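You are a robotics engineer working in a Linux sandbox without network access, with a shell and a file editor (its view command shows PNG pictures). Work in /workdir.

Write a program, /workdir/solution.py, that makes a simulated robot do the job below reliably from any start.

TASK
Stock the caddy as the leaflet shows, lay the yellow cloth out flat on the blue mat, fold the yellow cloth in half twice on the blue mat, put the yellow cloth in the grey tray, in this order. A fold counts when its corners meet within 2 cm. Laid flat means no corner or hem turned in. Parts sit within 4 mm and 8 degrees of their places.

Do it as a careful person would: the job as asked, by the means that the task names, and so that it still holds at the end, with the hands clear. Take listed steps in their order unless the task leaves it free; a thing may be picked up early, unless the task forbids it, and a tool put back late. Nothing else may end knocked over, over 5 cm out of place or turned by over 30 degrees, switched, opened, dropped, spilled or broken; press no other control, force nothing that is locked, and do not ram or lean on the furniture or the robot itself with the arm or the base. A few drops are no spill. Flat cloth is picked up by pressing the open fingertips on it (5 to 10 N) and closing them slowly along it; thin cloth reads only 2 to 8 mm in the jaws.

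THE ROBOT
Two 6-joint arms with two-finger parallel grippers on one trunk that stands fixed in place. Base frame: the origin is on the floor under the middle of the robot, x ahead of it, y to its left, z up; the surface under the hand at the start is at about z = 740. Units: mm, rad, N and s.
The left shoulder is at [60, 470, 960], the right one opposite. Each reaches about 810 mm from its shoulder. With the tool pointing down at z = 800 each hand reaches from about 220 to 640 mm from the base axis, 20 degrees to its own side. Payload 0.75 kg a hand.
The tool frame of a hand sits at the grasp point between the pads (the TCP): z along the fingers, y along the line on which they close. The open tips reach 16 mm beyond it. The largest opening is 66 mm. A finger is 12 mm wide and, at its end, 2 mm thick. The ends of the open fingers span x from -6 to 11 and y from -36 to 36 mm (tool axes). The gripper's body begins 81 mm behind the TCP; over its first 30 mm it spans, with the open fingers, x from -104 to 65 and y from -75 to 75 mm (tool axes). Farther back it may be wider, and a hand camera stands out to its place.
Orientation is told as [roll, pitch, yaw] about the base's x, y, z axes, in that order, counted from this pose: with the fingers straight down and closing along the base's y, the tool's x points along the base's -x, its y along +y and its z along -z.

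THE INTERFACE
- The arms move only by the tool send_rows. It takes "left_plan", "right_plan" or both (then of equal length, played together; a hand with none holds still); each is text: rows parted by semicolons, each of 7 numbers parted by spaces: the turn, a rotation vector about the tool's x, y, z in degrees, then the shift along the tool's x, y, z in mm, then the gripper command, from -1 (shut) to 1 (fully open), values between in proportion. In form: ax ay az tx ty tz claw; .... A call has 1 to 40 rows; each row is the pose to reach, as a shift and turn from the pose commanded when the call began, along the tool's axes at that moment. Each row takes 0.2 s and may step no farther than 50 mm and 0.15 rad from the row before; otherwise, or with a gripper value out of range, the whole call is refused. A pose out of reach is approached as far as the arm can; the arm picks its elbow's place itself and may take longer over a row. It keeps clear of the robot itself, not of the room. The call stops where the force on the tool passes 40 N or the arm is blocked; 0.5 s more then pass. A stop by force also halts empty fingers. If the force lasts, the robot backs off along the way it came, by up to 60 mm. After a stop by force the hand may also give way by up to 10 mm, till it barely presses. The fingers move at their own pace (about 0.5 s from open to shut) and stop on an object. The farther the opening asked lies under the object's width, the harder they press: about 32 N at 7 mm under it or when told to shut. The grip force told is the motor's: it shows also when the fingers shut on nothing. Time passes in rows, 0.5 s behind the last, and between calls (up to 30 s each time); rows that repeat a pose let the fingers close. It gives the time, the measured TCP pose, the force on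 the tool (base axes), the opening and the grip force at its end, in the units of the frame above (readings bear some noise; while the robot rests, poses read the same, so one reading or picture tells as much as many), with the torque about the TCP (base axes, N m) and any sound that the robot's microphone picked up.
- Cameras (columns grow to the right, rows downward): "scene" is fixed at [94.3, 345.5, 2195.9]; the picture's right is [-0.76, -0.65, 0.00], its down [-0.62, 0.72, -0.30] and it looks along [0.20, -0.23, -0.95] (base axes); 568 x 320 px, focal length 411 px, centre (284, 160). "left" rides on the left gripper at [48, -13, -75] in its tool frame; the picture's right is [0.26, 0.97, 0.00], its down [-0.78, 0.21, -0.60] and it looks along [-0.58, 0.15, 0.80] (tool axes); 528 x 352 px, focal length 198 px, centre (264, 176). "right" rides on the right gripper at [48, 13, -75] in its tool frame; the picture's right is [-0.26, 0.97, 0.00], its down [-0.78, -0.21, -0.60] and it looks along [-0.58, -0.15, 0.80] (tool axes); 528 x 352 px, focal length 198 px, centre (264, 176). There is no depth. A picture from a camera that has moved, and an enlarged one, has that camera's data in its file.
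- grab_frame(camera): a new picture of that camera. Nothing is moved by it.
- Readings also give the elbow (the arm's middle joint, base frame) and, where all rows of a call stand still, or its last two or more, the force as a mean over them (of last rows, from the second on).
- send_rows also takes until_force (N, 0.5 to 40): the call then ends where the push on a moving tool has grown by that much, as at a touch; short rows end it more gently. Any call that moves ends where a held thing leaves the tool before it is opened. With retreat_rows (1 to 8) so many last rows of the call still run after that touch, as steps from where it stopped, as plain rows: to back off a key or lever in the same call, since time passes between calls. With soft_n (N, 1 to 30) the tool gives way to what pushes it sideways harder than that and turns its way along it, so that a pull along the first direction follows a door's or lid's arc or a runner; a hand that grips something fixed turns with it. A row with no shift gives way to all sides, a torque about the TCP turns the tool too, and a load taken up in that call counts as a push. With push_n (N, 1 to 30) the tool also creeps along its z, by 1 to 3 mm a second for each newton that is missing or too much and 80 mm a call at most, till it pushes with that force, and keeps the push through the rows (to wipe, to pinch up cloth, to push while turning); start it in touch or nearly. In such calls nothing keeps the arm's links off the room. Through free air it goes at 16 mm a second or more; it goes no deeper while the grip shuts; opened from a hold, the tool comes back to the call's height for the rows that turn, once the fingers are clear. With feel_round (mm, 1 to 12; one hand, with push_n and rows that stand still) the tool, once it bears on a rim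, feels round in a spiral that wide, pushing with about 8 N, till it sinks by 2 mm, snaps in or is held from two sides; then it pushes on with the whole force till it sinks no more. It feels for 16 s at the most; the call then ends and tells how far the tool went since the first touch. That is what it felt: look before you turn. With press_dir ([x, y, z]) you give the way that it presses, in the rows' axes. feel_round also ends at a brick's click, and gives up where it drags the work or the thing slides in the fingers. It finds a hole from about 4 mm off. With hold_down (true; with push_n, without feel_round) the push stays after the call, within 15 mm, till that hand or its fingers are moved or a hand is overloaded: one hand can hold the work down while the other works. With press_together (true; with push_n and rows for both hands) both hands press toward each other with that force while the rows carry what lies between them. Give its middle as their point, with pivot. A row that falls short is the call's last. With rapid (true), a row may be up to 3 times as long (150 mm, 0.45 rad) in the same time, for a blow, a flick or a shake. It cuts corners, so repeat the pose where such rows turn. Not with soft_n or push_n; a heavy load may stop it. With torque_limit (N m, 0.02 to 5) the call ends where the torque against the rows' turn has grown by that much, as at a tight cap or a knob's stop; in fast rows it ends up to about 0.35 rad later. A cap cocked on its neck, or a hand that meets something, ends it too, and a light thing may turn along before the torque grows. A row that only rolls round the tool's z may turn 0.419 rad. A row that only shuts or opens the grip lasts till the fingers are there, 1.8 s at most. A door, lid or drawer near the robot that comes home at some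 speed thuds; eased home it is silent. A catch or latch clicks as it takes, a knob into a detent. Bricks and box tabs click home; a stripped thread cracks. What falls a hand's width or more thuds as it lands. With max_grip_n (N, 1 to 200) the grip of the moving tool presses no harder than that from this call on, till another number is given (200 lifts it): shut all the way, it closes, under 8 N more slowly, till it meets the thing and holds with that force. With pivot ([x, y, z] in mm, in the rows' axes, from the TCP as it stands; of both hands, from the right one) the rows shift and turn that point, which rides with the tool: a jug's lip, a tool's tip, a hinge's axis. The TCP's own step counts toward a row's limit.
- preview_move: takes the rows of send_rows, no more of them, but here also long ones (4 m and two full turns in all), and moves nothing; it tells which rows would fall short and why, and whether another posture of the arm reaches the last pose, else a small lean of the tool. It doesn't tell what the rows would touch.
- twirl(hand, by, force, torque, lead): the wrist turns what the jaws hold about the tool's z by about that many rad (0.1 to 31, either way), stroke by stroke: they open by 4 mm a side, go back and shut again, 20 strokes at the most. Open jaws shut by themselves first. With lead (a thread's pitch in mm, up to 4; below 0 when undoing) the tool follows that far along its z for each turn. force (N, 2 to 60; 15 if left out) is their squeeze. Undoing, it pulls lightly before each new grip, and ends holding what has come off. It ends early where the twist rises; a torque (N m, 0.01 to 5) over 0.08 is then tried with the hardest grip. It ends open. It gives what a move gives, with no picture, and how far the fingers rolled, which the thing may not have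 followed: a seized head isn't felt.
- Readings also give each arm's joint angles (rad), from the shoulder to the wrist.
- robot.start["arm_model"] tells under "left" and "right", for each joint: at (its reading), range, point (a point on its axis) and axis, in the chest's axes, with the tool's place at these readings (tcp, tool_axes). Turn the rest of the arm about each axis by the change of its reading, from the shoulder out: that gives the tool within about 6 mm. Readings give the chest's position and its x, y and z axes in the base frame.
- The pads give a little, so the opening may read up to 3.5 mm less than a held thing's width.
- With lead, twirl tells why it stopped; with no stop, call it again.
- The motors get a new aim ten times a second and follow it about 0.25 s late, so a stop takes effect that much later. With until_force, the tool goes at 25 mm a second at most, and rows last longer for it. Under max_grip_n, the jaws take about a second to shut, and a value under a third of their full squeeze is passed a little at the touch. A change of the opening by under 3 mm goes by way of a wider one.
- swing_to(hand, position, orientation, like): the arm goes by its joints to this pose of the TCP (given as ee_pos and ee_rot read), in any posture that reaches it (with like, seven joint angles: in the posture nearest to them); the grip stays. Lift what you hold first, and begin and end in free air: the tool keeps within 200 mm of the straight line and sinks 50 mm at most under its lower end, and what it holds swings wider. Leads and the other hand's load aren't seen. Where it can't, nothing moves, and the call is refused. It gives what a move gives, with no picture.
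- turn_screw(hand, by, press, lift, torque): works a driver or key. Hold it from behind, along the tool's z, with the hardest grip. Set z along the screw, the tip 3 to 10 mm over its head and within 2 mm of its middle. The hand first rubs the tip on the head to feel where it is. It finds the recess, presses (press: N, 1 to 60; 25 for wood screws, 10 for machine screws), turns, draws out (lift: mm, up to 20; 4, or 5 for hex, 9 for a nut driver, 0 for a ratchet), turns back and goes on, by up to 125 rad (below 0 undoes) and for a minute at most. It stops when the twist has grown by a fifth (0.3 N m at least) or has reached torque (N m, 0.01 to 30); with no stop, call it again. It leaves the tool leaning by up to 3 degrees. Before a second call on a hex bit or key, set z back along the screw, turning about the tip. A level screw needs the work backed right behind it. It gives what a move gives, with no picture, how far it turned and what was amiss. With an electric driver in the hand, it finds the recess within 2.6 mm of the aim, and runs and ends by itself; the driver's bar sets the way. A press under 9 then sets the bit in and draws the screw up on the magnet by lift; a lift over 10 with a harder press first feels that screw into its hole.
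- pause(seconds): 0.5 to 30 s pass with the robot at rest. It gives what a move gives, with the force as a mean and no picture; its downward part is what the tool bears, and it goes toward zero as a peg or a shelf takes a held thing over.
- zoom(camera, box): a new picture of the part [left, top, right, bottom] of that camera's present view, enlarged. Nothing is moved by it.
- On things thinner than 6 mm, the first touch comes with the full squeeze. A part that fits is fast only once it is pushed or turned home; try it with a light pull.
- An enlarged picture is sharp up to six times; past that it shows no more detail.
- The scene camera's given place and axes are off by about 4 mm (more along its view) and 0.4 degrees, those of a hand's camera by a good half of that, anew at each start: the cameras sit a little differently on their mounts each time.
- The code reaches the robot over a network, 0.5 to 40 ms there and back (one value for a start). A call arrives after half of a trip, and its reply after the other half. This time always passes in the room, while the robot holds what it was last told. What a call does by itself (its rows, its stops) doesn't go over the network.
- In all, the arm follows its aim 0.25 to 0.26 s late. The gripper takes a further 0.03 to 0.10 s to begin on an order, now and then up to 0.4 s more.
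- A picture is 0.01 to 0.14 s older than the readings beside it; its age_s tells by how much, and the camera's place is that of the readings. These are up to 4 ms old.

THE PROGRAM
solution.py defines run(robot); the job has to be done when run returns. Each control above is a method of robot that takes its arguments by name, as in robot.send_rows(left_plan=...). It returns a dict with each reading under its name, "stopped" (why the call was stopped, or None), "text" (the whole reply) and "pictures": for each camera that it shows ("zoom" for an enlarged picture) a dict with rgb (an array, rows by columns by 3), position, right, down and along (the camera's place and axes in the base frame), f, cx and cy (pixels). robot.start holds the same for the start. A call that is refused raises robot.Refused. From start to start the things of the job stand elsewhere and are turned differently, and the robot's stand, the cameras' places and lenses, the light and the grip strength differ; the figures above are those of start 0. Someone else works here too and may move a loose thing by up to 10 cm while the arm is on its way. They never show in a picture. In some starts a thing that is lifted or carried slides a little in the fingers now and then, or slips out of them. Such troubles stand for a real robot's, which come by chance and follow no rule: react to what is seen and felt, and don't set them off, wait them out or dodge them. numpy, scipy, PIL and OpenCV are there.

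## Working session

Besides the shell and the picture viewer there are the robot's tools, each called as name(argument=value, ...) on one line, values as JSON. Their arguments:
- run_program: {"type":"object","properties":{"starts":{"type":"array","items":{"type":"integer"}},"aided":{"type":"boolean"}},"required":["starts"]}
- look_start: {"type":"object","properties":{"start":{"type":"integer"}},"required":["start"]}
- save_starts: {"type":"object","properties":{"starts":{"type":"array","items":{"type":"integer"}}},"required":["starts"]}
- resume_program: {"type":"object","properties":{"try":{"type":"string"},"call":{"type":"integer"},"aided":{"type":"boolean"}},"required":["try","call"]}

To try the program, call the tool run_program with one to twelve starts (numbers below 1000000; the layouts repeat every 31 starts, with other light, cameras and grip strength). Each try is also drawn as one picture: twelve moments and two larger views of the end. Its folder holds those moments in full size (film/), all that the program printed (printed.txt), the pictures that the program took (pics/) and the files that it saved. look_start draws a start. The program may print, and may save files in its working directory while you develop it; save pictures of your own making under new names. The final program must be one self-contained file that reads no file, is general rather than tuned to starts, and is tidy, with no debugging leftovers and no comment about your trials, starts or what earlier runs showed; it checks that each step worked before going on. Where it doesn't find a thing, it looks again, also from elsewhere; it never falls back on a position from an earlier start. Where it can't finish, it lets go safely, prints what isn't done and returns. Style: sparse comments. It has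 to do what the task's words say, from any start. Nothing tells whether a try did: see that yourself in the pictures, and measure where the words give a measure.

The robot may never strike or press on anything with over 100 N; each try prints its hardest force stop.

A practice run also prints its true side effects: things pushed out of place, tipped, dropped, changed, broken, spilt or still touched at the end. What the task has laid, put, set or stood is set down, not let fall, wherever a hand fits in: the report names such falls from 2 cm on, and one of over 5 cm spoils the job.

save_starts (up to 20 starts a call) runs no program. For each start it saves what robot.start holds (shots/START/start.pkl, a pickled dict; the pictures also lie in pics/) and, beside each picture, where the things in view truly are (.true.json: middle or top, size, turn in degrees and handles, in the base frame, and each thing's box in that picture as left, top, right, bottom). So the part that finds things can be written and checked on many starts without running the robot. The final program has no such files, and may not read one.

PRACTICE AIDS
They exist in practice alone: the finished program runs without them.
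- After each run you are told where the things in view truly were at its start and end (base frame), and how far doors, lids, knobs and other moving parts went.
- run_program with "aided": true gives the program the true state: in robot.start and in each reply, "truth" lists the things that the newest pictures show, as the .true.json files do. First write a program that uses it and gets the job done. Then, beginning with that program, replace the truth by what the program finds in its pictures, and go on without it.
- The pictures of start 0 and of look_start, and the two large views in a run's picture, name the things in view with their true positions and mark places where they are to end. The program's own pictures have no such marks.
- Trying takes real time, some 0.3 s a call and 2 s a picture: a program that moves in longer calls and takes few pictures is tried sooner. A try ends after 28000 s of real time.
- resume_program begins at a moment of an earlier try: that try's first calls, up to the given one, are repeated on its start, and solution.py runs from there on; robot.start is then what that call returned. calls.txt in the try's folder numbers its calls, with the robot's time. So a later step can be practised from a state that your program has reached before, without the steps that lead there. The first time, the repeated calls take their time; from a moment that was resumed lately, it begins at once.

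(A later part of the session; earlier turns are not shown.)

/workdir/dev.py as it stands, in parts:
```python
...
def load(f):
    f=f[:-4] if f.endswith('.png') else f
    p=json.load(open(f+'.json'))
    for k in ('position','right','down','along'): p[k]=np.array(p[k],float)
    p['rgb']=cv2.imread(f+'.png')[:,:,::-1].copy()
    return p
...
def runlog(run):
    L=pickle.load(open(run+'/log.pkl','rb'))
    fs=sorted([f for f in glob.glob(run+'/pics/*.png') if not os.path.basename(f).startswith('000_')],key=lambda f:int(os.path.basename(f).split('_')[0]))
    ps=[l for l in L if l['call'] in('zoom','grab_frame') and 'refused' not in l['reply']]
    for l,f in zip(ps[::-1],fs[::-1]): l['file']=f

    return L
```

```bash
cd /workdir && cat src/stock.py
```

```text
# ---------------------------------------------------------------- stocking the caddy

class Slipped(Exception):
    pass


class Stocker(Worker):
    SPINS = np.radians(np.arange(-165, 166, 15))

    def __init__(self, body, world):
        super().__init__(body, world)
        self.arm, self.caddy = body.left, world.caddy

    def best(self, options, gap, ignore):
        """Of these (tool pose, pose to come from, cost), the one within reach that leaves the hand most room."""
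        arm, chosen, merit = self.arm, None, -np.inf
        for T, before, cost in sorted(options, key=lambda o: o[2]):
            if 15 - cost > merit and arm.reaches(T) and arm.reaches(before):
                cost += 12 * max(0, .7 - arm.joints(T)[4])
                room = min(self.room(arm, blend(T, before, t), gap, ignore) for t in (0, .5, 1))
                room = min(room, 15, np.vstack(arm.shape(T, gap, 0))[:, 2].min() - TABLE)
                if room > 1 and room - cost > merit:
                    chosen, merit = T, room - cost
        note('best', ignore[0].name, merit)
        return chosen

    def grasp_for(self, part, gap, back, *ignore):
        p = apply(part.pose, part.grip_at * UP)
        poses = [(leaning(p, self.arm.bearing(p) + spin, lean), 2 * abs(spin) + 9 * abs(lean))
                 for spin in self.SPINS for lean in np.arange(-.9, 1.25, .1) if lean * np.cos(spin) > -.35]
        return self.best([(T, drawn_back(T, back), cost) for T, cost in poses], gap, [part, *ignore])

    def clear_way_to(self, part, gap, back):
        nearer = [p for p in self.world.parts if not p.stocked and norm(p.xy - part.xy) < 230
                  and norm(p.xy - self.arm.shoulder[:2]) < norm(part.xy - self.arm.shoulder[:2])]
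        if not nearer:
            raise Failed('the hand cannot get at the %s' % part.name)
        other = min(nearer, key=lambda p: (self.grasp_for(part, gap, back, p) is None, norm(p.xy - part.xy)))
        if self.pick(other):
            self.stand_aside(other, part.xy)

    def pick(self, part):
        """Take the standing part. False if it was not where it had been seen, or not caught."""
        arm, body, world = self.arm, self.body, self.world
        gap, back = min(OPEN, 2 * part.radius + 22), part.height - part.grip_at + TIP + 18
        T = self.grasp_for(part, gap, back)
        if T is None:
            self.clear_way_to(part, gap, back)
            return False
        self.travel(arm, drawn_back(T, back), opening=OPEN)
        self.refresh([world.look(arm.side), self.overview()])
        if norm(part.xy - T[:2, 3]) > 12:
            return False
        world.loosen(part.slot, [3, 3, 0, 0, 0, 0])
        if not world.fit(world.zoom(arm.side, apply(part.pose, part.hull(10))), part, .4):
            self.seek(part)
            return False
        T = pose(apply(part.pose, part.grip_at * UP), T[:3, :3])
        body.move(arm, drawn_back(T, back - 14), opening=gap, speed=70)
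        for z in (12, 0):
            body.correct(arm)
            body.move(arm, drawn_back(T, z), speed=90)
            note('down', arm.tool[:3, 3] - arm.goal[:3, 3], arm.force)
            if arm.tool[2, 3] - T[2, 3] > z + 9:
                body.move(arm, drawn_back(T, back))
                return False
        body.jaws([arm], 2 * part.radius + 5)
        body.jaws([arm], 0)
        note('closed', arm.gap)
        if abs(arm.gap - 2 * part.radius + 1.5) > 6:
            body.jaws([arm], gap)
            body.move(arm, drawn_back(T, back))
            return False
        world.put(part, inv(arm.tool) @ part.pose, [1.5, 1.5, 1, .03, .03, 1e-4], arm)
        body.move(arm, shifted(T, 25 * UP), speed=70, rest=1)
        return self.check_hold(part) or self.set_down(part, part.xy)

    def check_hold(self, part):
        """See how the part lies in the fingers. False if it has slid too far to be put into its hole."""
        world, held = self.world, part.local()
        if not self.arm.grips:
            raise Slipped
        world.loosen(part.slot, [1, 1, 1.5, .02, .02, 0])
        if not world.fit(world.zoom(self.arm.side, apply(part.pose, part.hull(14)[:24])), part, .83):
            guesses = [pose(R=rot(0, swing, 0)) @ drawn_back(held, slide)
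                       for swing in (0, -.25, .25) for slide in (0, 7, 14, 21, 28, 36)]
            note('GLOBAL', world.fit_best(world.look(self.arm.side), part, guesses, [3, 3, 3, .05, .05, 1e-4]))
        note('hold', (inv(held) @ part.local())[:3, 3], np.degrees(rotvec((inv(held) @ part.local())[:3, :3])), self.arm.gap)
        return inv(part.local())[2, 3] < part.grip_at + 14

    def standing_at(self, part, foot, like):
        """The tool pose nearest to `like` that holds the part upright with its foot there."""
        axis = (like @ part.local())[:3, 2]
        R = rot(unit(np.cross(axis, UP)) * np.arccos(np.clip(axis[2], -1, 1))) @ like[:3, :3]
        return pose(foot - R @ part.local()[:3, 3], R)

    def release_for(self, part, foot):
        arm = self.arm
        turn = arm.bearing(foot) - heading(arm.tool[:, 1]) + np.pi / 2
        poses = [(self.standing_at(part, foot, pose(R=rot(0, 0, turn + spin)) @ arm.tool), 2 * abs(spin))
                 for spin in self.SPINS]
        return self.best([(T, shifted(T, 55 * UP), cost) for T, cost in poses], min(OPEN, 2 * part.radius + 10), [part])

    def let_go(self, part):
        arm, body = self.arm, self.body
        self.world.put(part, pose(part.pose[:3, 3]))
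        body.jaws([arm], min(OPEN, 2 * part.radius + 10))
        body.move(arm, shifted(arm.goal, (part.pose[2, 3] + part.height + 18 - tips(arm.goal)[2]) * UP), speed=90)
        body.jaws([arm], OPEN)

    def set_down(self, part, xy):
        arm, foot = self.arm, at(xy, self.world.ground(xy))
        self.body.move(arm, self.standing_at(part, foot + 9 * UP, arm.goal), speed=50)
        self.body.correct(arm)
        self.body.move(arm, self.standing_at(part, foot - 2 * UP, arm.goal), speed=30)
        self.let_go(part)

    def stand_aside(self, part, away_from=(0, 0)):
        """Set the part down on a free spot within easy reach, to take it anew."""
        arm, world = self.arm, self.world
        spots = [np.array([x, y]) for x in range(290, 600, 30) for y in range(0, 580, 30)
                 if norm(np.subtract((x, y), away_from)) > 240]
        for xy in sorted(spots, key=lambda s: norm(s - part.xy)):
            foot = at(xy, world.ground(xy))
            if 300 < norm(xy - arm.shoulder[:2]) < 540 and world.clearance(foot + part.hull()) > 45 \
                    and len({world.ground(xy + d[:2] * (part.radius + 6)) for d in ring(8)}) == 1:
                T = self.release_for(part, foot)
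                if T is not None:
                    self.travel(arm, shifted(T, 25 * UP), speed=170)
                    self.check_hold(part)
                    return self.set_down(part, xy)
        raise Failed('there is no room to set the %s down' % part.name)

    def sight_caddy(self, part):
        """Measure the caddy from the hand. False if it had to be looked for."""
        world, caddy = self.world, self.caddy
        view = world.look(self.arm.side)
        world.loosen(caddy.slot, [2, 2, .3, .002, .002, .015])
        found = world.fit(view, caddy, .5) is not False
        if not found and not self.locate(caddy, [view, self.overview()], caddy.xy):
            self.seek(caddy)
        self.refresh([view], part)
        return found

    def insert(self, part):
        """Put the held part into its hole. True if it was let go there."""
        arm, body, caddy = self.arm, self.body, self.caddy
        depth = caddy.height - caddy.FLOOR
        T = self.release_for(part, caddy.seat(part))
        if T is None or T[2, 2] > -.85:
            return self.stand_aside(part)

        def lower(height, aside=(0, 0), **options):
            body.move(arm, *(self.standing_at(part, caddy.seat(part) + at(d, height), T)
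                             for d in np.reshape(aside, (-1, 2))), **options)
            if not arm.grips:
                raise Slipped
            note('lower', height, part.pose[:3, 3] - caddy.seat(part), np.degrees(part.pose[:2, 2]), arm.force, arm.way)
            return part.pose[:3, 3] - caddy.seat(part)

        self.travel(arm, shifted(T, (depth + 60) * UP), speed=170)
        if not self.check_hold(part):
            return self.stand_aside(part)
        if not self.sight_caddy(part):
            return False
        lower(depth + 18, speed=90, rest=1)
        body.correct(arm)
        if not (self.check_hold(part) and self.sight_caddy(part)):
            return False
        for height, share in ((11, .8), (7, .6), (3.5, .5)):
            if lower(depth + height, speed=30)[2] > depth + height + 7:
                return False
            body.correct(arm, share=share)
        miss = lower(depth - 7, speed=25)
        for reach in (1.2, 2.5):
            if miss[2] > depth - 3.5:
                miss = lower(depth - 7, np.vstack([ring(8)[:, :2] * reach, (0, 0)]), speed=30)
        if miss[2] > depth - 3.5:
            lower(depth + 25, speed=60)
            return False
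        miss = lower(-2, speed=45)
        if miss[2] > 2:
            miss = lower(-4, np.vstack([ring(6)[:, :2] * 1.2, (0, 0)]), speed=30)
        self.let_go(part)
        return True

    def sits(self, part):
        """Whether the hand camera shows the part down in its hole."""
        world, caddy = self.world, self.caddy
        self.sight_caddy(part)
        if norm(part.xy - caddy.seat(part)[:2]) > 15:
            return False
        world.put(part, pose(caddy.seat(part)), [.5, .5, 6, .02, .02, 1e-4])
        view = world.zoom(self.arm.side, apply(part.pose, part.hull(12)))
        fitted = world.fit(view, part, .35)
        note('sits', part.pose[:3, 3] - caddy.seat(part))
        return fitted and norm(part.pose[:3, 3] - caddy.seat(part)) < 4

    def stock(self, part):
        for _ in range(10):
            try:
                if (part.holder or self.pick(part)) and self.insert(part) and self.sits(part):
                    part.stocked = True
                    return
            except Slipped:
                note('SLIPPED', self.body.reply['text'][:300])
                self.world.put(part, None)
                self.body.jaws([self.arm], OPEN)
                self.seek(part)
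        raise Failed('the %s did not go into the caddy' % part.name)
```

```bash
cd /workdir && grep -n "^\[2[4-8][0-9]\]" runs/103_start167/notes.txt | cut -c1-230 | head -40; cat pv.py
```

```text
245:[243] nipped [3.4] [[2.0, 4.0, 3.0]] [[3.0, 1.0, 18.0]]
246:[244] DO tip
247:[244] steer room [60] apart  short [0] end [[-1, 13, -26]]
248:[246] shake 1 None
249:[246] steer room [60] apart  short [0] end [[0, 40, -22]]
250:[247] steer room [8] apart  short [0] end [[0, -1, 5]]
251:[255] cloth [[ 530 -247  741] [ 568 -141  748] [ 445  -28  743] [ 445 -160  743]] 0.32 792.00 area 155.97 [121 112 167 132]
252:[255] flaw 181.54 [188. 125. 198. 138.] [20. 32.  1. 19.] over 72.77 [ 46. -95.]
253:[255] moves [(0.07, 'chord', 271), (0.06, 'chord', 247), (0.04, 'tip', 0)] [1.0, 1.0, 1.0, 0.7]
254:[255] plan 11.83 [('left', [453.0, -52.0], -88, 22, 30), ('right', [513.0, -282.0], 17, 11, 30)]
255:[257] unmoved 2.865
256:[258] unmoved 4.6486
257:[262] nipped [2.4, 7.5] [[1.0, -3.0, 5.0], [-0.0, 1.0, 2.0]] [[-2.0, 2.0, 21.0], [-2.0, -1.0, 21.0]]
258:[263] DO chord
259:[263] site 61.88 [592.84 -66.55] 0.10
260:[263] steer room [60, 60] apart inf short [0, 0] end [[1, -15, -16], [1, 2, -4]]
261:[264] steer room [60, 60] apart inf short [0, 0] end [[0, -15, -14], [0, 1, -4]]
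262:[265] steer room [60, 60] apart inf short [0, 0] end [[0, -14, -14], [0, 1, -4]]
263:[266] steer room [60, 60] apart inf short [0, 0] end [[0, -14, -12], [0, 1, -2]]
264:[267] steer room [60, 60] apart inf short [0, 0] end [[0, -12, -12], [0, 1, -2]]
265:[268] steer room [60, 60] apart inf short [0, 0] end [[0, -12, -11], [0, 1, -2]]
266:[269] steer room [60, 60] apart inf short [0, 0] end [[0, -10, -11], [0, 1, -2]]
267:[270] steer room [60, 60] apart inf short [0, 0] end [[0, -10, -9], [0, 1, -2]]
268:[271] steer room [60, 60] apart inf short [0, 0] end [[0, -8, -9], [0, 1, -2]]
269:[272] steer room [60, 60] apart inf short [0, 0] end [[0, -11, -9], [0, 1, -2]]
270:[273] stretch 328.16 [ 2.88  1.49  2.34  3.85  2.54  6.   10.38 15.44]
271:[274] shake 1 None
272:[274] steer room [60, 60] apart inf short [0, 0] end [[0, -4, -4], [0, 1, -2]]
273:[275] steer room [47, 60] apart inf short [0, 0] end [[0, -11, -10], [0, 3, -4]]
274:[283] cloth [[ 595 -228  751] [ 471  -71  744] [ 566  115  747] [ 488 -100  772]] 0.47 773.00 area 193.65 [168 200 209 231]
275:[283] flaw 138.00 [209. 245.  47. 343.] [76. 11. 76. 76.] over 19.09 [104.  -4.]
276:[283] moves [(0.09, 'chord', 365), (0.09, 'chord', 342), (0.08, 'chord', 333)] [1.0, 1.0, 1.0, 0.7]
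277:[283] plan 2.62 [('left', [578.0, 97.0], -88, 17, 30), ('right', [614.0, -232.0], 0, 5, 30)]
278:[285] unmoved 3.82
279:[286] unmoved 1.91
# pv.py NNN size cols call|tCALL ...
from dev import *
import sys
d=glob.glob('runs/'+sys.argv[1].replace('_','_start')+'*')[0];L=runlog(d);S=int(sys.argv[2]);ims=[]
for a in sys.argv[4:]:
    p=cv2.imread(glob.glob(d+'/**/top_%03d.png'%int(a[1:]),recursive=True)[0])[...,::-1] if a[0]=='t' else load(L[int(a)-1]['file'])['rgb']
    k=S/max(p.shape);p=cv2.resize(p,None,fx=k,fy=k,interpolation=cv2.INTER_AREA);cv2.putText(p,a,(3,14),0,.45,(255,0,0),1);ims.append(p)
save('v/a.png',tile(ims,int(sys.argv[3])))
```

```bash
cd /workdir && python3 - <<'E'
from dev import *
L=runlog('runs/103_start167')
last=None
for i,l in enumerate(L):
    for t in l['reply'].get('truth',[]):
        if t['name']=='grey tray':
            s=str({k:v for k,v in t.items() if k not in('box','name','size')})
            if s!=last and 200<i<330: print(i+1,l['call'],s[:200]); last=s
E
python3 pv.py 103_167 420 3 t255 258 t283
```

```text
202 zoom {'centre': [408.0, -375.0, 750.0], 'yaw': -90.0, 'tilt': 0, 'foot_top_z': [740.0, 760.0]}
262 send_rows {'centre': [404.0, -376.0, 750.0], 'yaw': -89.0, 'tilt': 0, 'foot_top_z': [740.0, 760.0]}
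263 send_rows {'centre': [395.0, -363.0, 757.0], 'yaw': -96.0, 'tilt': 4, 'foot_top_z': [740.0, 775.0]}
264 send_rows {'centre': [359.0, -193.0, 987.0], 'yaw': -98.0, 'tilt': 55, 'foot_top_z': [876.0, 1098.0]}
265 send_rows {'centre': [364.0, -201.0, 985.0], 'yaw': -98.0, 'tilt': 54, 'foot_top_z': [873.0, 1097.0]}
266 send_rows {'centre': [363.0, -210.0, 984.0], 'yaw': -99.0, 'tilt': 53, 'foot_top_z': [874.0, 1094.0]}
267 send_rows {'centre': [363.0, -216.0, 989.0], 'yaw': -100.0, 'tilt': 53, 'foot_top_z': [880.0, 1099.0]}
268 send_rows {'centre': [365.0, -218.0, 982.0], 'yaw': -101.0, 'tilt': 54, 'foot_top_z': [869.0, 1094.0]}
269 send_rows {'centre': [477.0, -240.0, 925.0], 'yaw': -57.0, 'tilt': 82, 'foot_top_z': [776.0, 1075.0]}
270 send_rows {'centre': [438.0, -237.0, 927.0], 'yaw': -74.0, 'tilt': 72, 'foot_top_z': [779.0, 1075.0]}
271 send_rows {'centre': [425.0, -219.0, 930.0], 'yaw': -94.0, 'tilt': 70, 'foot_top_z': [785.0, 1076.0]}
272 send_rows {'centre': [435.0, -212.0, 928.0], 'yaw': -96.0, 'tilt': 75, 'foot_top_z': [780.0, 1076.0]}
273 send_rows {'centre': [464.0, -214.0, 927.0], 'yaw': -85.0, 'tilt': 85, 'foot_top_z': [775.0, 1080.0]}
274 send_rows {'centre': [446.0, -224.0, 927.0], 'yaw': -90.0, 'tilt': 78, 'foot_top_z': [776.0, 1078.0]}
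275 send_rows {'centre': [345.0, -222.0, 884.0], 'yaw': -55.0, 'tilt': 112, 'foot_top_z': [742.0, 1027.0]}
276 send_rows {'centre': [340.0, -247.0, 751.0], 'yaw': -48.0, 'tilt': 179, 'foot_top_z': [740.0, 763.0]}
```

View /workdir/v/a.png

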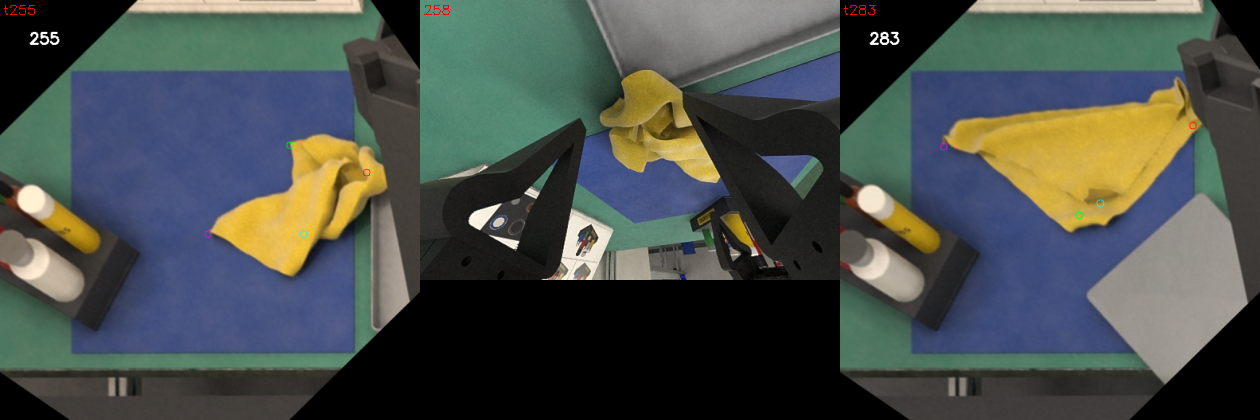

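```bash
cd /workdir && python3 - <<'E'
from dev import *
L=runlog('runs/103_start169')
last=None
n=0
for i,l in enumerate(L):
    for t in l['reply'].get('truth',[]):
        if t['name']=='yellow cloth':
            C=np.array(t['own_corners'])
            s=(C[:,2]<742.5).tolist()
            if s!=last and n<25: n+=1;print(i+1,l['call'],C.astype(int).tolist()); last=s
E
grep -n "DO\|=====\|CUT" runs/103_start169/notes.txt | cut -c1-150 | head -30; grep -o "blue mat[^;]*;" runs/103_start169/*.txt | head -2
```

```text
1 swing_to [[575, -414, 741], [633, -459, 743], [700, -308, 741], [555, -353, 746]]
202 send_rows [[575, -414, 741], [633, -459, 742], [702, -307, 740], [555, -353, 745]]
204 send_rows [[575, -414, 741], [633, -459, 742], [706, -318, 740], [554, -339, 741]]
206 send_rows [[392, -69, 817], [463, -64, 895], [484, -21, 1111], [455, -55, 954]]
218 send_rows [[332, 48, 742], [423, -44, 743], [541, -174, 743], [463, -87, 743]]
221 send_rows [[331, 42, 743], [422, -45, 743], [537, -186, 772], [464, -88, 743]]
239 send_rows [[453, 149, 742], [263, -50, 742], [460, -245, 743], [435, -72, 743]]
241 send_rows [[444, 134, 742], [272, -45, 743], [455, -239, 743], [434, -68, 743]]
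242 send_rows [[440, 133, 762], [272, -48, 752], [456, -238, 743], [433, -66, 743]]
265 send_rows [[287, 115, 748], [306, -159, 744], [573, -130, 750], [533, 122, 742]]
266 send_rows [[287, 114, 748], [305, -159, 744], [568, -137, 757], [534, 123, 759]]
271 send_rows [[286, 127, 745], [283, -148, 745], [556, -160, 743], [536, 114, 740]]
302 send_rows [[405, 110, 743], [470, -158, 753], [530, -150, 742], [493, 113, 740]]
305 send_rows [[413, 117, 754], [478, -151, 753], [520, -129, 761], [491, 109, 740]]
321 send_rows [[403, 94, 743], [424, -140, 742], [513, -102, 743], [470, 100, 740]]
324 send_rows [[426, 104, 757], [453, -153, 753], [519, -115, 743], [460, 98, 740]]
369 send_rows [[390, 48, 755], [465, -133, 743], [459, -117, 742], [405, 82, 740]]
371 send_rows [[392, 45, 755], [478, -140, 752], [467, -122, 756], [405, 82, 740]]
405 send_rows [[478, -209, 742], [585, -198, 768], [430, -4, 753], [389, 50, 740]]
406 send_rows [[477, -210, 743], [592, -189, 743], [426, -5, 755], [389, 50, 740]]
422 send_rows [[420, -212, 742], [551, -197, 798], [430, 2, 751], [389, 50, 740]]
433 send_rows [[420, -212, 743], [565, -190, 742], [428, 6, 742], [389, 50, 740]]
436 send_rows [[420, -212, 743], [572, -198, 746], [424, 3, 745], [389, 50, 740]]
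439 send_rows [[408, -222, 743], [545, -209, 743], [439, 11, 742], [390, 50, 740]]
440 send_rows [[408, -222, 743], [545, -209, 743], [438, 13, 743], [390, 50, 740]]
210:[198] ===== flatten 222.10
215:[205] DO tip
227:[221] DO chord
246:[242] DO hemn
258:[258] DO stroke
265:[266] DO hem
274:[273] ===== flat 3d [250. 275. 273. 275.] xy [250. 275. 273. 275.] diag [394. 364.] sides [259. 275. 267. 275.] ang [117. 104. 110. 111.] area 276
275:[273] DO pins1
301:[295] ===== fold1 3d [ 88. 277.  59. 269.] xy [ 88. 277.  58. 269.] diag [291. 273.] sides [165. 284. 160. 265.] ang [102. 101.  98. 114.] area 21
302:[297] ===== flatten 463.10
309:[305] DO hemn
311:[306] CUT stopped in row 6 (left hand): the arm was blocked; the commanded pose is now the measured one
312:[306] PUT DOWN [('left', 0.0), ('right', 1.6)]
321:[324] DO chord
324:[325] CUT stopped in row 5 (left hand): the force on the tool passed its limit at 40 N (the readings are from after the stop); the commanded pose 
325:[325] PUT DOWN [('left', 2.7), ('right', 1.9)]
332:[339] DO tip
334:[341] CUT stopped in row 2 (right hand): the force on the tool passed its limit at 40 N (the readings are from after the stop); the commanded pose
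345:[356] DO chord
348:[357] CUT stopped in row 4 (left hand): the force on the tool passed its limit at 40 N (the readings are from after the stop); the commanded pose 
349:[357] PUT DOWN [('right', 1.4)]
356:[371] DO tip
358:[372] CUT stopped in row 11 (right hand): the held thing left the tool; the commanded pose is now the measured one
359:[372] PUT DOWN [('right', 0.0)]
365:[385] DO tip
367:[387] CUT stopped in row 3 (right hand): the force on the tool passed its limit at 40 N (the readings are from after the stop); the commanded pose
378:[403] DO hemn
380:[404] CUT stopped in row 9 (left hand): the force on the tool passed its limit at 40 N (the readings are from after the stop); the commanded pose 
381:[404] PUT DOWN [('left', 1.9), ('right', 2.2)]
390:[420] DO hemn
```

```bash
cd /workdir && sed -n 258,275p runs/103_start169/notes.txt | cut -c1-250; python3 - <<'E'
from dev import *
import glob
L=runlog('runs/103_start169')
for i in range(264,272):
    l=L[i];r=l['reply']
    c=[t for t in r.get('truth',[]) if t['name']=='yellow cloth']
    print(i+1,l['call'],r.get('left_ee_pos'),r.get('left_contact_force'),r.get('left_finger_gap'),c and np.array(c[0]['own_corners'])[3], c and c[0].get('foot_top_z'))
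print({k:v for k,v in c[0].items()})
# how often has a corner been within the mat at z<=740.9 across runs
for d in sorted(glob.glob('runs/*')):
    if int(d[5:8])<70: continue
    try: L=pickle.load(open(glob.glob(d+'/**/log.pkl',recursive=True)[0],'rb'))
    except Exception as e: continue
    m=None;hits=[]
    for i,l in enumerate(L):
        for t in l['reply'].get('truth',[]):
            if t['name']=='blue mat': m=np.array(t['top'][:2])
            if t['name']=='yellow cloth' and m is not None:
                C=np.array(t['own_corners'])
                if ((C[:,2]<741.2)&(abs(C[:,:2]-m).max(1)<185)).any(): hits.append(i+1)
    if hits: print(d,len(L),hits[0],hits[-1],len(hits))
E
```

```text
[258] DO stroke
[258] flaw 11.63 [252. 271. 267. 271.] [1. 1. 7. 9.] over -27.77 [-0.  0.]
[258] moves [(0.63, 'hem', 271), (0.57, 'hem', 251), (0.44, 'hem', 265)] [1.0, 1.0, 1.0, 0.7]
[258] plan 4.70 [('left', [536.0, 105.0], 0, 11, 38), ('right', [557.0, -123.0], 0, 17, 38)]
[260] unmoved 0.955
[261] unmoved 2.7386
[265] nipped [2.2, 1.9] [[-0.0, -0.0, 4.0], [3.0, 1.0, 4.0]] [[2.0, -1.0, 22.0], [-5.0, -2.0, 18.0]]
[266] DO hem
[266] steer room [60, 60] apart 50.50 short [0, 0] end [[0, -12, -10], [0, 8, -9]]
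[267] stretch 228.47 []
[268] shake 1 None
[268] steer room [60, 60] apart 36.59 short [0, 0] end [[0, -6, -4], [0, 4, -3]]
[269] steer room [60, 60] apart 29.74 short [0, 0] end [[0, -6, -4], [0, 4, -1]]
[270] steer room [60, 60] apart 35.56 short [0, 0] end [[3, -6, 0], [0, 1, 0]]
[273] cloth [[ 287  126  745] [ 284 -148  745] [ 557 -160  743] [ 537  113  740]] 0.96 755.00 area 276.15 [250 275 273 274]
[273] flaw 8.56 [259. 275. 267. 275.] [3. 4. 5. 6.] over -28.84 [-3.  2.]
[273] ===== flat 3d [250. 275. 273. 275.] xy [250. 275. 273. 275.] diag [394. 364.] sides [259. 275. 267. 275.] ang [117. 104. 110. 111.] area 276.15
[273] DO pins1
265 send_rows [534.8, 104.3, 757.3] [1.5, -0.7, 22.5] 2.2 [533. 122. 742.] None
266 send_rows [535.2, 104.5, 774.4] [-0.4, 0.3, -3.5] 2.2 [534. 123. 759.] None
267 send_rows [437.6, 97.8, 1088.8] [5.7, -5.4, 2.1] 2.2 [ 439.  115. 1070.] None
268 send_rows [434.4, 98.5, 1097.4] [-6.1, 5.5, -5.3] 2.2 [ 436.  116. 1079.] None
269 send_rows [222.1, 96.4, 1031.8] [1.2, -5.8, 1.7] 2.2 [ 219.  115. 1014.] None
270 send_rows [537.3, 96.0, 776.7] [-9.4, 7.9, 1.3] 2.2 [539. 116. 760.] None
271 send_rows [549.2, 107.0, 792.9] [3.3, -1.6, -3.9] 4.1 [536. 114. 740.] None
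272 send_rows [579.7, 468.2, 985.7] [-10.1, 0.6, -2.6] 4.1 [536. 114. 740.] None
{'name': 'yellow cloth', 'centre': [421.0, -16.0, 744.0], 'corners': [[283.0, -148.0, 745.0], [556.0, -160.0, 743.0], [549.0, 116.0, 744.0], [286.0, 127.0, 745.0]], 'top_z': 755.0, 'own_corners': [[286.0, 127.0, 745.0], [283.0, -148.0, 745.0], [556.0, -160.0, 743.0], [536.0, 114.0, 740.0]], 'lies_open': 0.96}
runs/103_start169 494 271 494 224
```

```bash
cd /workdir && cat fa.py; python3 fa.py 103 1; python3 fa.py 103 2; python3 fa.py 103 t
```

```text
# fa.py NNN [1|2|t]: fold errors in the cloth's frame (along, left, z)
import sys,glob,re,numpy as np
n=np.linalg.norm
def P(v): return '%3d,%3d'%tuple(np.round(v[:2]))
for r in sorted(glob.glob('runs/%s*'%sys.argv[1])):
    raw=open(r+'/notes.txt').read().split('\n');N=[re.sub(r'^\[\d+\] ','',l) for l in raw];name=r.split('start')[1];T=None
    for e,l in enumerate(N):
        if not re.match('===== (fold|tray)',l): continue
        kind=l[6:11].strip();b=max([0]+[i for i in range(e) if N[i].startswith('=====')]);call=raw[e].split(']')[0][1:]
        S=[(l.split(' tips')[0],np.array(eval(l.split('tips')[1].split('C')[0]),float),np.array(eval(l.split(' C ')[1]),float)) for l in N[b:e] if ' tips ' in l]
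        F=np.array(re.findall(r'-?\d+',[l for l in N[:e] if l.startswith('cloth')][-1])[:12],float).reshape(4,3)
        U=[k for k,s in enumerate(S) if s[0]=='up']
        if not U: continue
        S=S[U[-1]:];M=[s for s in S if s[0]=='mid']
        if kind!='tray':
            if len(M)<4: continue
            t,C=M[-1][1:];a=(t[0]-t[1])[:2];a/=n(a);R=np.array([[a[1],-a[0],0],[a[0],a[1],0],[0,0,1]]);after=[s[2] for s in S[len(M)+1:]]
        if kind=='fold1':
            T=[n(S[0][2]-p,axis=1).argmin() for p in S[0][1]];B=sorted(set(range(4))-set(T),key=lambda k:-C[k,1])
            if '1' in sys.argv[2]: print(name,call,'F1',*['| tip '+P(R@(t[j]-C[B[j]]))+' Bmv '+P(R@(C-M[-2][2])[B[j]])+' '+P(R@(F-C)[B[j]])+' T-B '+P(R@(after[0][T[j]]-after[0][B[j]]))+' > '+P(R@(F[T[j]]-F[B[j]]))+' z%2d/%2d'%(F[B[j],2]-742,F[T[j],2]-742) for j in (0,1)])
        elif kind=='fold2':
            if T is None: T,B=[1,2],[0,3]
            K=[T[0],T[1],B[1]];F0=np.array(re.findall(r'-?\d+',[l for l in N[:e] if l.startswith('cloth')][-2])[:12],float).reshape(4,3)
            if '2' in sys.argv[2]: print(name,call,'F2 T2-B2',P(F0[T[1]]-F0[B[1]]),'B2-tip',P(F0[B[1]]-S[0][1][1]),'| tip',P(R@(t[1]-C[B[0]])),'Bmv',P(R@(F-C)[B[0]]),'| go',*[P(R@(after[0][k]-after[0][B[0]])) for k in K[1:]],'| T1 T2 B2',*[P(R@(F[k]-F[B[0]])) for k in K],'z',(F[[B[0]]+K,2]-742).astype(int))
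            mid2=F
        elif 't' in sys.argv[2]:
            print(name,call,'tray',*['| '+s[0]+' '+' '.join(P(Q@(s[2][k]-s[2][B[0]])) for k in K) for s,Q in ((('f2',0,mid2),R),(S[0],R),*[(s,np.array([[0,1,0],[-1,0,0],[0,0,1]])) for s in S[1:]+[('end',0,F)]])])
159 316 F1 | tip -31,-26 Bmv   0,  0  -2,  1 T-B  -7,  4 >  -6,  4 z 7/ 5 | tip -31, 34 Bmv   0,  0  -3,  0 T-B -21, 23 >  -4, 16 z 3/16
161 309 F1 | tip -31,-21 Bmv   0,  0  -3, -2 T-B  -1,  5 >   0,  6 z 1/ 9 | tip -32, 21 Bmv   0,  0 -10, -1 T-B  -9,  0 >  -3,  0 z 2/13
161 535 F1 | tip -39,-20 Bmv   6, -2   1, -4 T-B -27,  0 > -27, -2 z 3/ 9 | tip -40, 18 Bmv   6, -3  -4, -1 T-B -27, -2 > -16, -1 z15/12
162 328 F1 | tip -32,-21 Bmv   1,  1   0, -2 T-B -22, -1 > -13,  0 z10/17 | tip -35, 16 Bmv   0,  0  -2, -1 T-B -10, -1 >   0, -2 z 1/11
163 394 F1 | tip -36,-20 Bmv   0,  1  -1, -6 T-B -22,  3 > -10,  3 z 1/12 | tip -31, 18 Bmv   0,  0  -7, -3 T-B -21, -1 >  -5, -2 z 1/16
164 309 F1 | tip -34,-20 Bmv   0,  0  -4,  1 T-B -42, -1 >  -2, -1 z 2/ 8 | tip -33, 22 Bmv   1, -1  -1,  0 T-B -46,  2 >  -5,  3 z 1/13
164 474 F1 | tip -34,-22 Bmv   0,  0   1, -6 T-B -19, -6 > -13, -4 z 6/14 | tip -33, 17 Bmv   0,  0  -4, -4 T-B -13,  1 >   0,  1 z 3/ 4
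165 292 F1 | tip -32,-28 Bmv  -3,  0   0, -5 T-B -37,-17 >  15,-10 z 1/ 9 | tip -38, 29 Bmv   9,  1  -4, -4 T-B -15,  5 >  -2,  4 z 3/12
165 474 F1 | tip -34,-22 Bmv   0,  0   2, -3 T-B -15,  0 >  -2, -1 z 4/13 | tip -35, 21 Bmv   0,  0  -3,  3 T-B -12, -3 >  -3, -4 z 1/14
166 390 F1 | tip -30,-25 Bmv   0,  0  -1, -2 T-B  -3,  1 >   0, -1 z 2/ 3 | tip -30, 14 Bmv   1, -1   2, -4 T-B   6,  7 >  10,  3 z 4/ 1
168 287 F1 | tip -35,-22 Bmv   0,  0 -11, -5 T-B  -2,  6 >   1,  5 z 1/ 3 | tip -21, 16 Bmv   0,  0   0, -1 T-B   9, -1 >  20, -3 z 1/11
168 402 F1 | tip -36,-25 Bmv   0,  0  -2, -2 T-B  -5,-14 >   1, -6 z 1/ 3 | tip -31, 27 Bmv   0,  0   3,  2 T-B -18, 13 >  -5, 12 z 1/18
169 295 F1 | tip -119,-13 Bmv   0,  0  -1,  0 T-B -99, 10 > -87, 16 z-2/ 1 | tip -85, 31 Bmv   0,  0   7,  9 T-B -63,  7 > -58,  8 z 1/11
173 376 F1 | tip -38,-26 Bmv   1,  1  -4, -2 T-B  -8, -4 >  -6, -3 z 1/ 4 | tip -32, 20 Bmv  -1,  0  -3, -3 T-B  -3, -1 >   0,  0 z 7/12
173 543 F1 | tip -36,-21 Bmv   0,  0  -4, -3 T-B -21,  4 > -21,  3 z 1/ 3 | tip -29, 18 Bmv   0,  0  -5, -1 T-B -16,  2 >  -3,  2 z12/12
159 351 F2 T2-B2  16,  6 B2-tip -37,-29 | tip -33, 23 Bmv  -7, -5 | go  -3, -1 -14, -5 | T1 T2 B2   6,  6  -2, -3 -11, -7 z [1 1 1 1]
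161 343 F2 T2-B2   0,  4 B2-tip -23,-28 | tip -31, 24 Bmv  -4,  4 | go  -5, -4 -15, -2 | T1 T2 B2   7,  1   1, -6  -5, -7 z [ 1  4  9 10]
162 368 F2 T2-B2  -2,  1 B2-tip -24,-34 | tip -35, 21 Bmv   0, 15 | go  -9, -2 -22,  0 | T1 T2 B2   2,  9  -2, -3 -18, -7 z [ 5  6 17  8]
163 428 F2 T2-B2  -4,  7 B2-tip -26,-35 | tip -35, 20 Bmv  -2,  3 | go -16, -5 -27, -9 | T1 T2 B2   2,  5  -2, -8 -25,-11 z [ 1  4  1 17]
164 343 F2 T2-B2   3,  6 B2-tip -29,-32 | tip -36, 19 Bmv  -6, -6 | go -15, -4 -34, -1 | T1 T2 B2   0,  4  -5, -7 -13, -6 z [ 1  7  7 16]
164 508 F2 T2-B2   1,  0 B2-tip -26,-29 | tip -34, 23 Bmv  -8, -1 | go -19,  5 -125,129 | T1 T2 B2   1,  9  -4,  3 -115,125 z [ 6 11 13 10]
165 326 F2 T2-B2   3,  2 B2-tip -29,-28 | tip -41, 17 Bmv   0,  1 | go -19, -4 -31,  0 | T1 T2 B2  -1, -8  -7, -9  -9, -7 z [ 1  5  9 13]
165 511 F2 T2-B2  -4,  3 B2-tip -25,-33 | tip -43, 50 Bmv -17, -7 | go  -2, 24 -21, 31 | T1 T2 B2  -1,  4   0, 24 -18, 32 z [ 3 15 20 22]
166 430 F2 T2-B2   4,-10 B2-tip -29,-20 | tip -38, 20 Bmv  -5, -2 | go  -1, -1  -8,  0 | T1 T2 B2   0,  1  -1, -2  -6, -3 z [1 2 2 4]
168 324 F2 T2-B2  -2,-20 B2-tip -27, -8 | tip -17, 68 Bmv -43, -1 | go  44, 52   8, 45 | T1 T2 B2   7, -5  54, 35  26, 35 z [1 4 1 8]
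168 436 F2 T2-B2  11,  7 B2-tip -28,-33 | tip -39, 23 Bmv   1, 19 | go -19,-11 -24, -1 | T1 T2 B2   0,  2 -18,-12 -18, -5 z [ 1  1  2 10]
173 410 F2 T2-B2  -1,  1 B2-tip -23,-28 | tip -41, 22 Bmv   8, 19 | go -16, -7 -29, -3 | T1 T2 B2  -1,  5 -13, -7 -16, -6 z [ 1  4  7 12]
173 580 F2 T2-B2   1,  4 B2-tip  -6,-29 | tip -31, 24 Bmv  -6,  2 | go   7,  4   0,  6 | T1 T2 B2   6, 18   7, -2   6,  0 z [1 1 3 4]
159 366 tray | f2   6,  6  -2, -3 -11, -7 | up   6,  6  -1, -2 -11, -8 | gate   8,  2  -3, -2 -16,  0 | laid   2,  2  -7, -4 -22, -5 | end   2,  2  -7, -4 -21, -5
161 358 tray | f2   7,  1   1, -6  -5, -7 | up   7,  2   0, -7  -8, -9 | gate   7,  1  -2, -7 -13,-12 | laid   4,  1 -11, -3 -22,-10 | end   3,  1 -11, -3 -21, -9
162 383 tray | f2   2,  9  -2, -3 -18, -7 | up   2,  9   0, -3 -15, -8 | gate   2,  8  -1, -3 -16, -7 | laid   3,  9   0, -1 -14, -5 | end   3,  9   1, -1 -14, -5
163 443 tray | f2   2,  5  -2, -8 -25,-11 | up   3,  5  -1, -8 -26, -8 | gate   5,  3  -4, -7 -27,  1 | laid   3,  4   0, -7 -22, -9 | end   4,  4   0, -7 -22, -9
164 358 tray | f2   0,  4  -5, -7 -13, -6 | up   2,  3  -4, -6 -10, -6 | gate   1,  3  -5, -6 -10, -8 | laid  -2,  1 -11, -7 -30,-11 | end  -1,  1 -10, -7 -28,-11
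165 341 tray | f2  -1, -8  -7, -9  -9, -7 | up   1, -5  -4, -8  -8, -9 | gate   0, -5  -6, -6 -11, -6 | laid   1, -4  -5, -4 -18, -9 | end   0, -4  -6, -4 -18, -9
166 445 tray | f2   0,  1  -1, -2  -6, -3 | up   0,  1  -1, -2  -9, -1 | gate   0,  1   0, -1  -9, -1 | laid   2,  2   2,  0 -10, -1 | end   1,  2   1,  0 -11, -1
168 451 tray | f2   0,  2 -18,-12 -18, -5 | up   1,  3 -16,-11 -19, -6 | gate   1,  2 -19, -6 -22, -1 | laid   1,  3 -20, -9 -27, -6 | end   1,  3 -19, -9 -27, -6
173 425 tray | f2  -1,  5 -13, -7 -16, -6 | up  -3,  4 -13,-11 -17, -9 | gate  -1,  5 -18, -5 -21, -3 | laid  -3,  5 -24, -4 -25, -3 | end  -2,  4 -23, -4 -24, -3
```

```bash
cd /workdir && grep -h "corner \|mid tips" runs/103_start168/notes.txt | sed -n 11,20p | cut -c1-200;  grep -h "corner \|mid tips" runs/103_start165/notes.txt | sed -n 31,40p | cut -c1-200
```

```text
[307] mid tips [[262, 29, 867], [274, -67, 868]] C [[451, -117, 745], [280, -81, 902], [274, -93, 878], [444, -114, 743]]
[308] corner left [446.  33.] guess [427.  69.] [np.float64(19.0), np.float64(0.5)]
[309] corner right [465. -67.] guess [444. -69.] [np.float64(0.0), None]
[310] mid tips [[348, 33, 829], [365, -62, 828]] C [[452, -117, 746], [378, -73, 861], [370, -87, 837], [444, -114, 743]]
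[311] corner left [457.  31.] guess [446.  33.] [np.float64(4.0), np.float64(0.0)]
[312] corner right [467. -66.] guess [465. -67.] [np.float64(0.0), None]
[313] mid tips [[394, 48, 792], [402, -50, 792]] C [[452, -117, 745], [418, -62, 824], [406, -75, 803], [444, -114, 743]]
[314] corner left [458.  29.] guess [457.  31.] [None, np.float64(0.5)]
[315] corner right [463. -67.] guess [467. -66.] [np.float64(0.0), None]
[316] mid tips [[419, 51, 767], [424, -47, 766]] C [[451, -117, 746], [441, -67, 793], [422, -73, 778], [444, -114, 743]]
[494] mid tips [[259, -28, 865], [269, -123, 869]] C [[265, -142, 863], [458, -155, 745], [457, -152, 756], [265, -145, 877]]
[495] corner left [456. -13.] guess [428.   5.] [np.float64(0.0), np.float64(0.0)]
[496] corner right [ 458. -133.] guess [ 440. -134.] [np.float64(0.0), None]
[497] mid tips [[357, -16, 829], [359, -112, 830]] C [[354, -131, 826], [455, -156, 745], [454, -153, 756], [358, -134, 839]]
[498] corner left [455. -14.] guess [456. -13.] [np.float64(0.0), np.float64(0.0)]
[499] corner right [ 454. -133.] guess [ 458. -133.] [np.float64(0.0), None]
[500] mid tips [[391, -12, 792], [390, -109, 792]] C [[385, -128, 790], [455, -156, 745], [454, -153, 756], [392, -131, 803]]
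[501] corner left [455. -16.] guess [455. -14.] [None, np.float64(0.0)]
[502] corner right [ 451. -133.] guess [ 454. -133.] [np.float64(0.0), None]
[503] mid tips [[416, -11, 768], [413, -108, 767]] C [[406, -127, 767], [454, -159, 745], [453, -156, 756], [415, -130, 778]]
```

```bash
cd /workdir && tail -32 runs/103_start160/notes.txt | cut -c1-170 | grep -v "^  " ; cat rp2.py; sed -n 1,200p src/vision.py | grep -n "class \|def \|grip_at" 
```

```text
[20] fit flux bottle scene 71 / 98 rms 0.60 y 0.70 d [-0.11 -0.02 -0.    0.01 -0.    0.  ]
[20] search solder tube [362. 269.] 0.00 0.88 52
[20] fit solder tube left 46 / 46 rms 0.39 y 0.29 d [ 0.32 -0.21 -0.01 -0.01  0.02  0.  ]
[20] fit solder tube scene 97 / 103 rms 0.56 y 0.32 d [-0.09  0.1   0.01 -0.   -0.01  0.  ]
[20] fit solder tube left 86 / 102 rms 0.45 y 0.52 d [-0.14  0.12  0.   -0.01 -0.02  0.  ]
[20] fit solder tube left 101 / 108 rms 0.45 y 0.41 d [ 0.02  0.05 -0.05 -0.    0.   -0.  ]
[20] fit solder tube scene 91 / 103 rms 0.49 y 0.41 d [-0.03  0.04  0.   -0.   -0.01  0.  ]
[20] == alcohol dispenser 29.60
[20] best alcohol dispenser 11.40
[23] GONE alcohol dispenser
[23] search alcohol dispenser [770. 284.] 0.00 0.81 935
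[23] fit alcohol dispenser left 90 / 101 rms 0.33 y 1.02 d [-2.07 -3.28  0.09  0.   -0.01 -0.  ]
[23] fit alcohol dispenser scene 81 / 94 rms 0.32 y 0.22 d [-0.02 -0.06 -0.01  0.   -0.    0.  ]
[23] best alcohol dispenser -inf
[23] Traceback (most recent call last):
<run_path>.Failed: the hand cannot get at the alcohol dispenser

[23] real 76.82 cpu 11.23
# rp2.py run:call:partindex -> test the global hold search on a logged picture
from lib import *
import sys,time as _tm
ims=[]
for a in sys.argv[1:]:
    run,c,k=a.split(':');c=int(c);r=Replay('runs/'+run);b=Body(r);w=World(b);p=w.parts[int(k)]
    j=max(i for i in range(c) if 'left_ee_pos' in r.L[i]['reply']);b.take(r.L[j]['reply']);arm=b.left
    w.put(p,inv(arm.tool)@pose(arm.tool[:3,3]-p.grip_at*UP),None,arm);held=p.local()
    v=View(w,'left',load(r.L[c-1]['file']));NOTES.clear();SNAPS.clear();t=_tm.time()
    sh=w.fit_best(v,p,[pose(R=rot(0,s,0))@drawn_back(held,d) for s in (0,-.25,.25) for d in (0,7,14,21,28,36)],[3,3,3,.05,.05,1e-4])
    S=[eval(re.search(r'\d+ / \d+',n)[0]) for n in NOTES];print(a,round(sh,2),np.array(S).round(2),(inv(p.local())[2,3]-p.grip_at).round(),round(_tm.time()-t,1))
    ims.append(SNAPS[int(np.argmax(S))][2])
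save('v/a.png',cv2.resize(tile(ims,3),None,fx=.7,fy=.7,interpolation=cv2.INTER_AREA))
9:def colour_classes(rgb):
22:class View:
23:    """A picture with its colours balanced and classed; what the robot hides has class 0."""
25:    def __init__(self, world, camera, picture):
43:    def robot_mask(self):
57:    def pose(self, x=None):
64:    def pixels(self, X):
67:    def project(self, X):
70:    def on_plane(self, uv, z):
76:    def read(self, image, uv):
83:    def find_edges(self, uv, normal, reach, inner, outer, lenience):
103:def ring(count):
107:def outline(half, spacing):
119:def edge_set(X, out, inner, outer, along=None):
125:class Thing:
131:    def __init__(self, name):
136:    def local(self, x=None):
140:    def pose(self):
144:    def xy(self):
148:    def yaw(self):
151:    def bonus(self, view, place):
154:    def hides(self, eye, X):
158:class Slab(Thing):
159:    def __init__(self, name, size, colour, around, period):
165:    def probes(self):
171:    def hull(self, margin=0.):
175:    def edges(self, eye):
180:    def beyond(self, xy):
184:    def distance(self, X):
189:class Mat(Slab):
192:    def __init__(self):
196:class Tray(Slab):
199:    def __init__(self):
```

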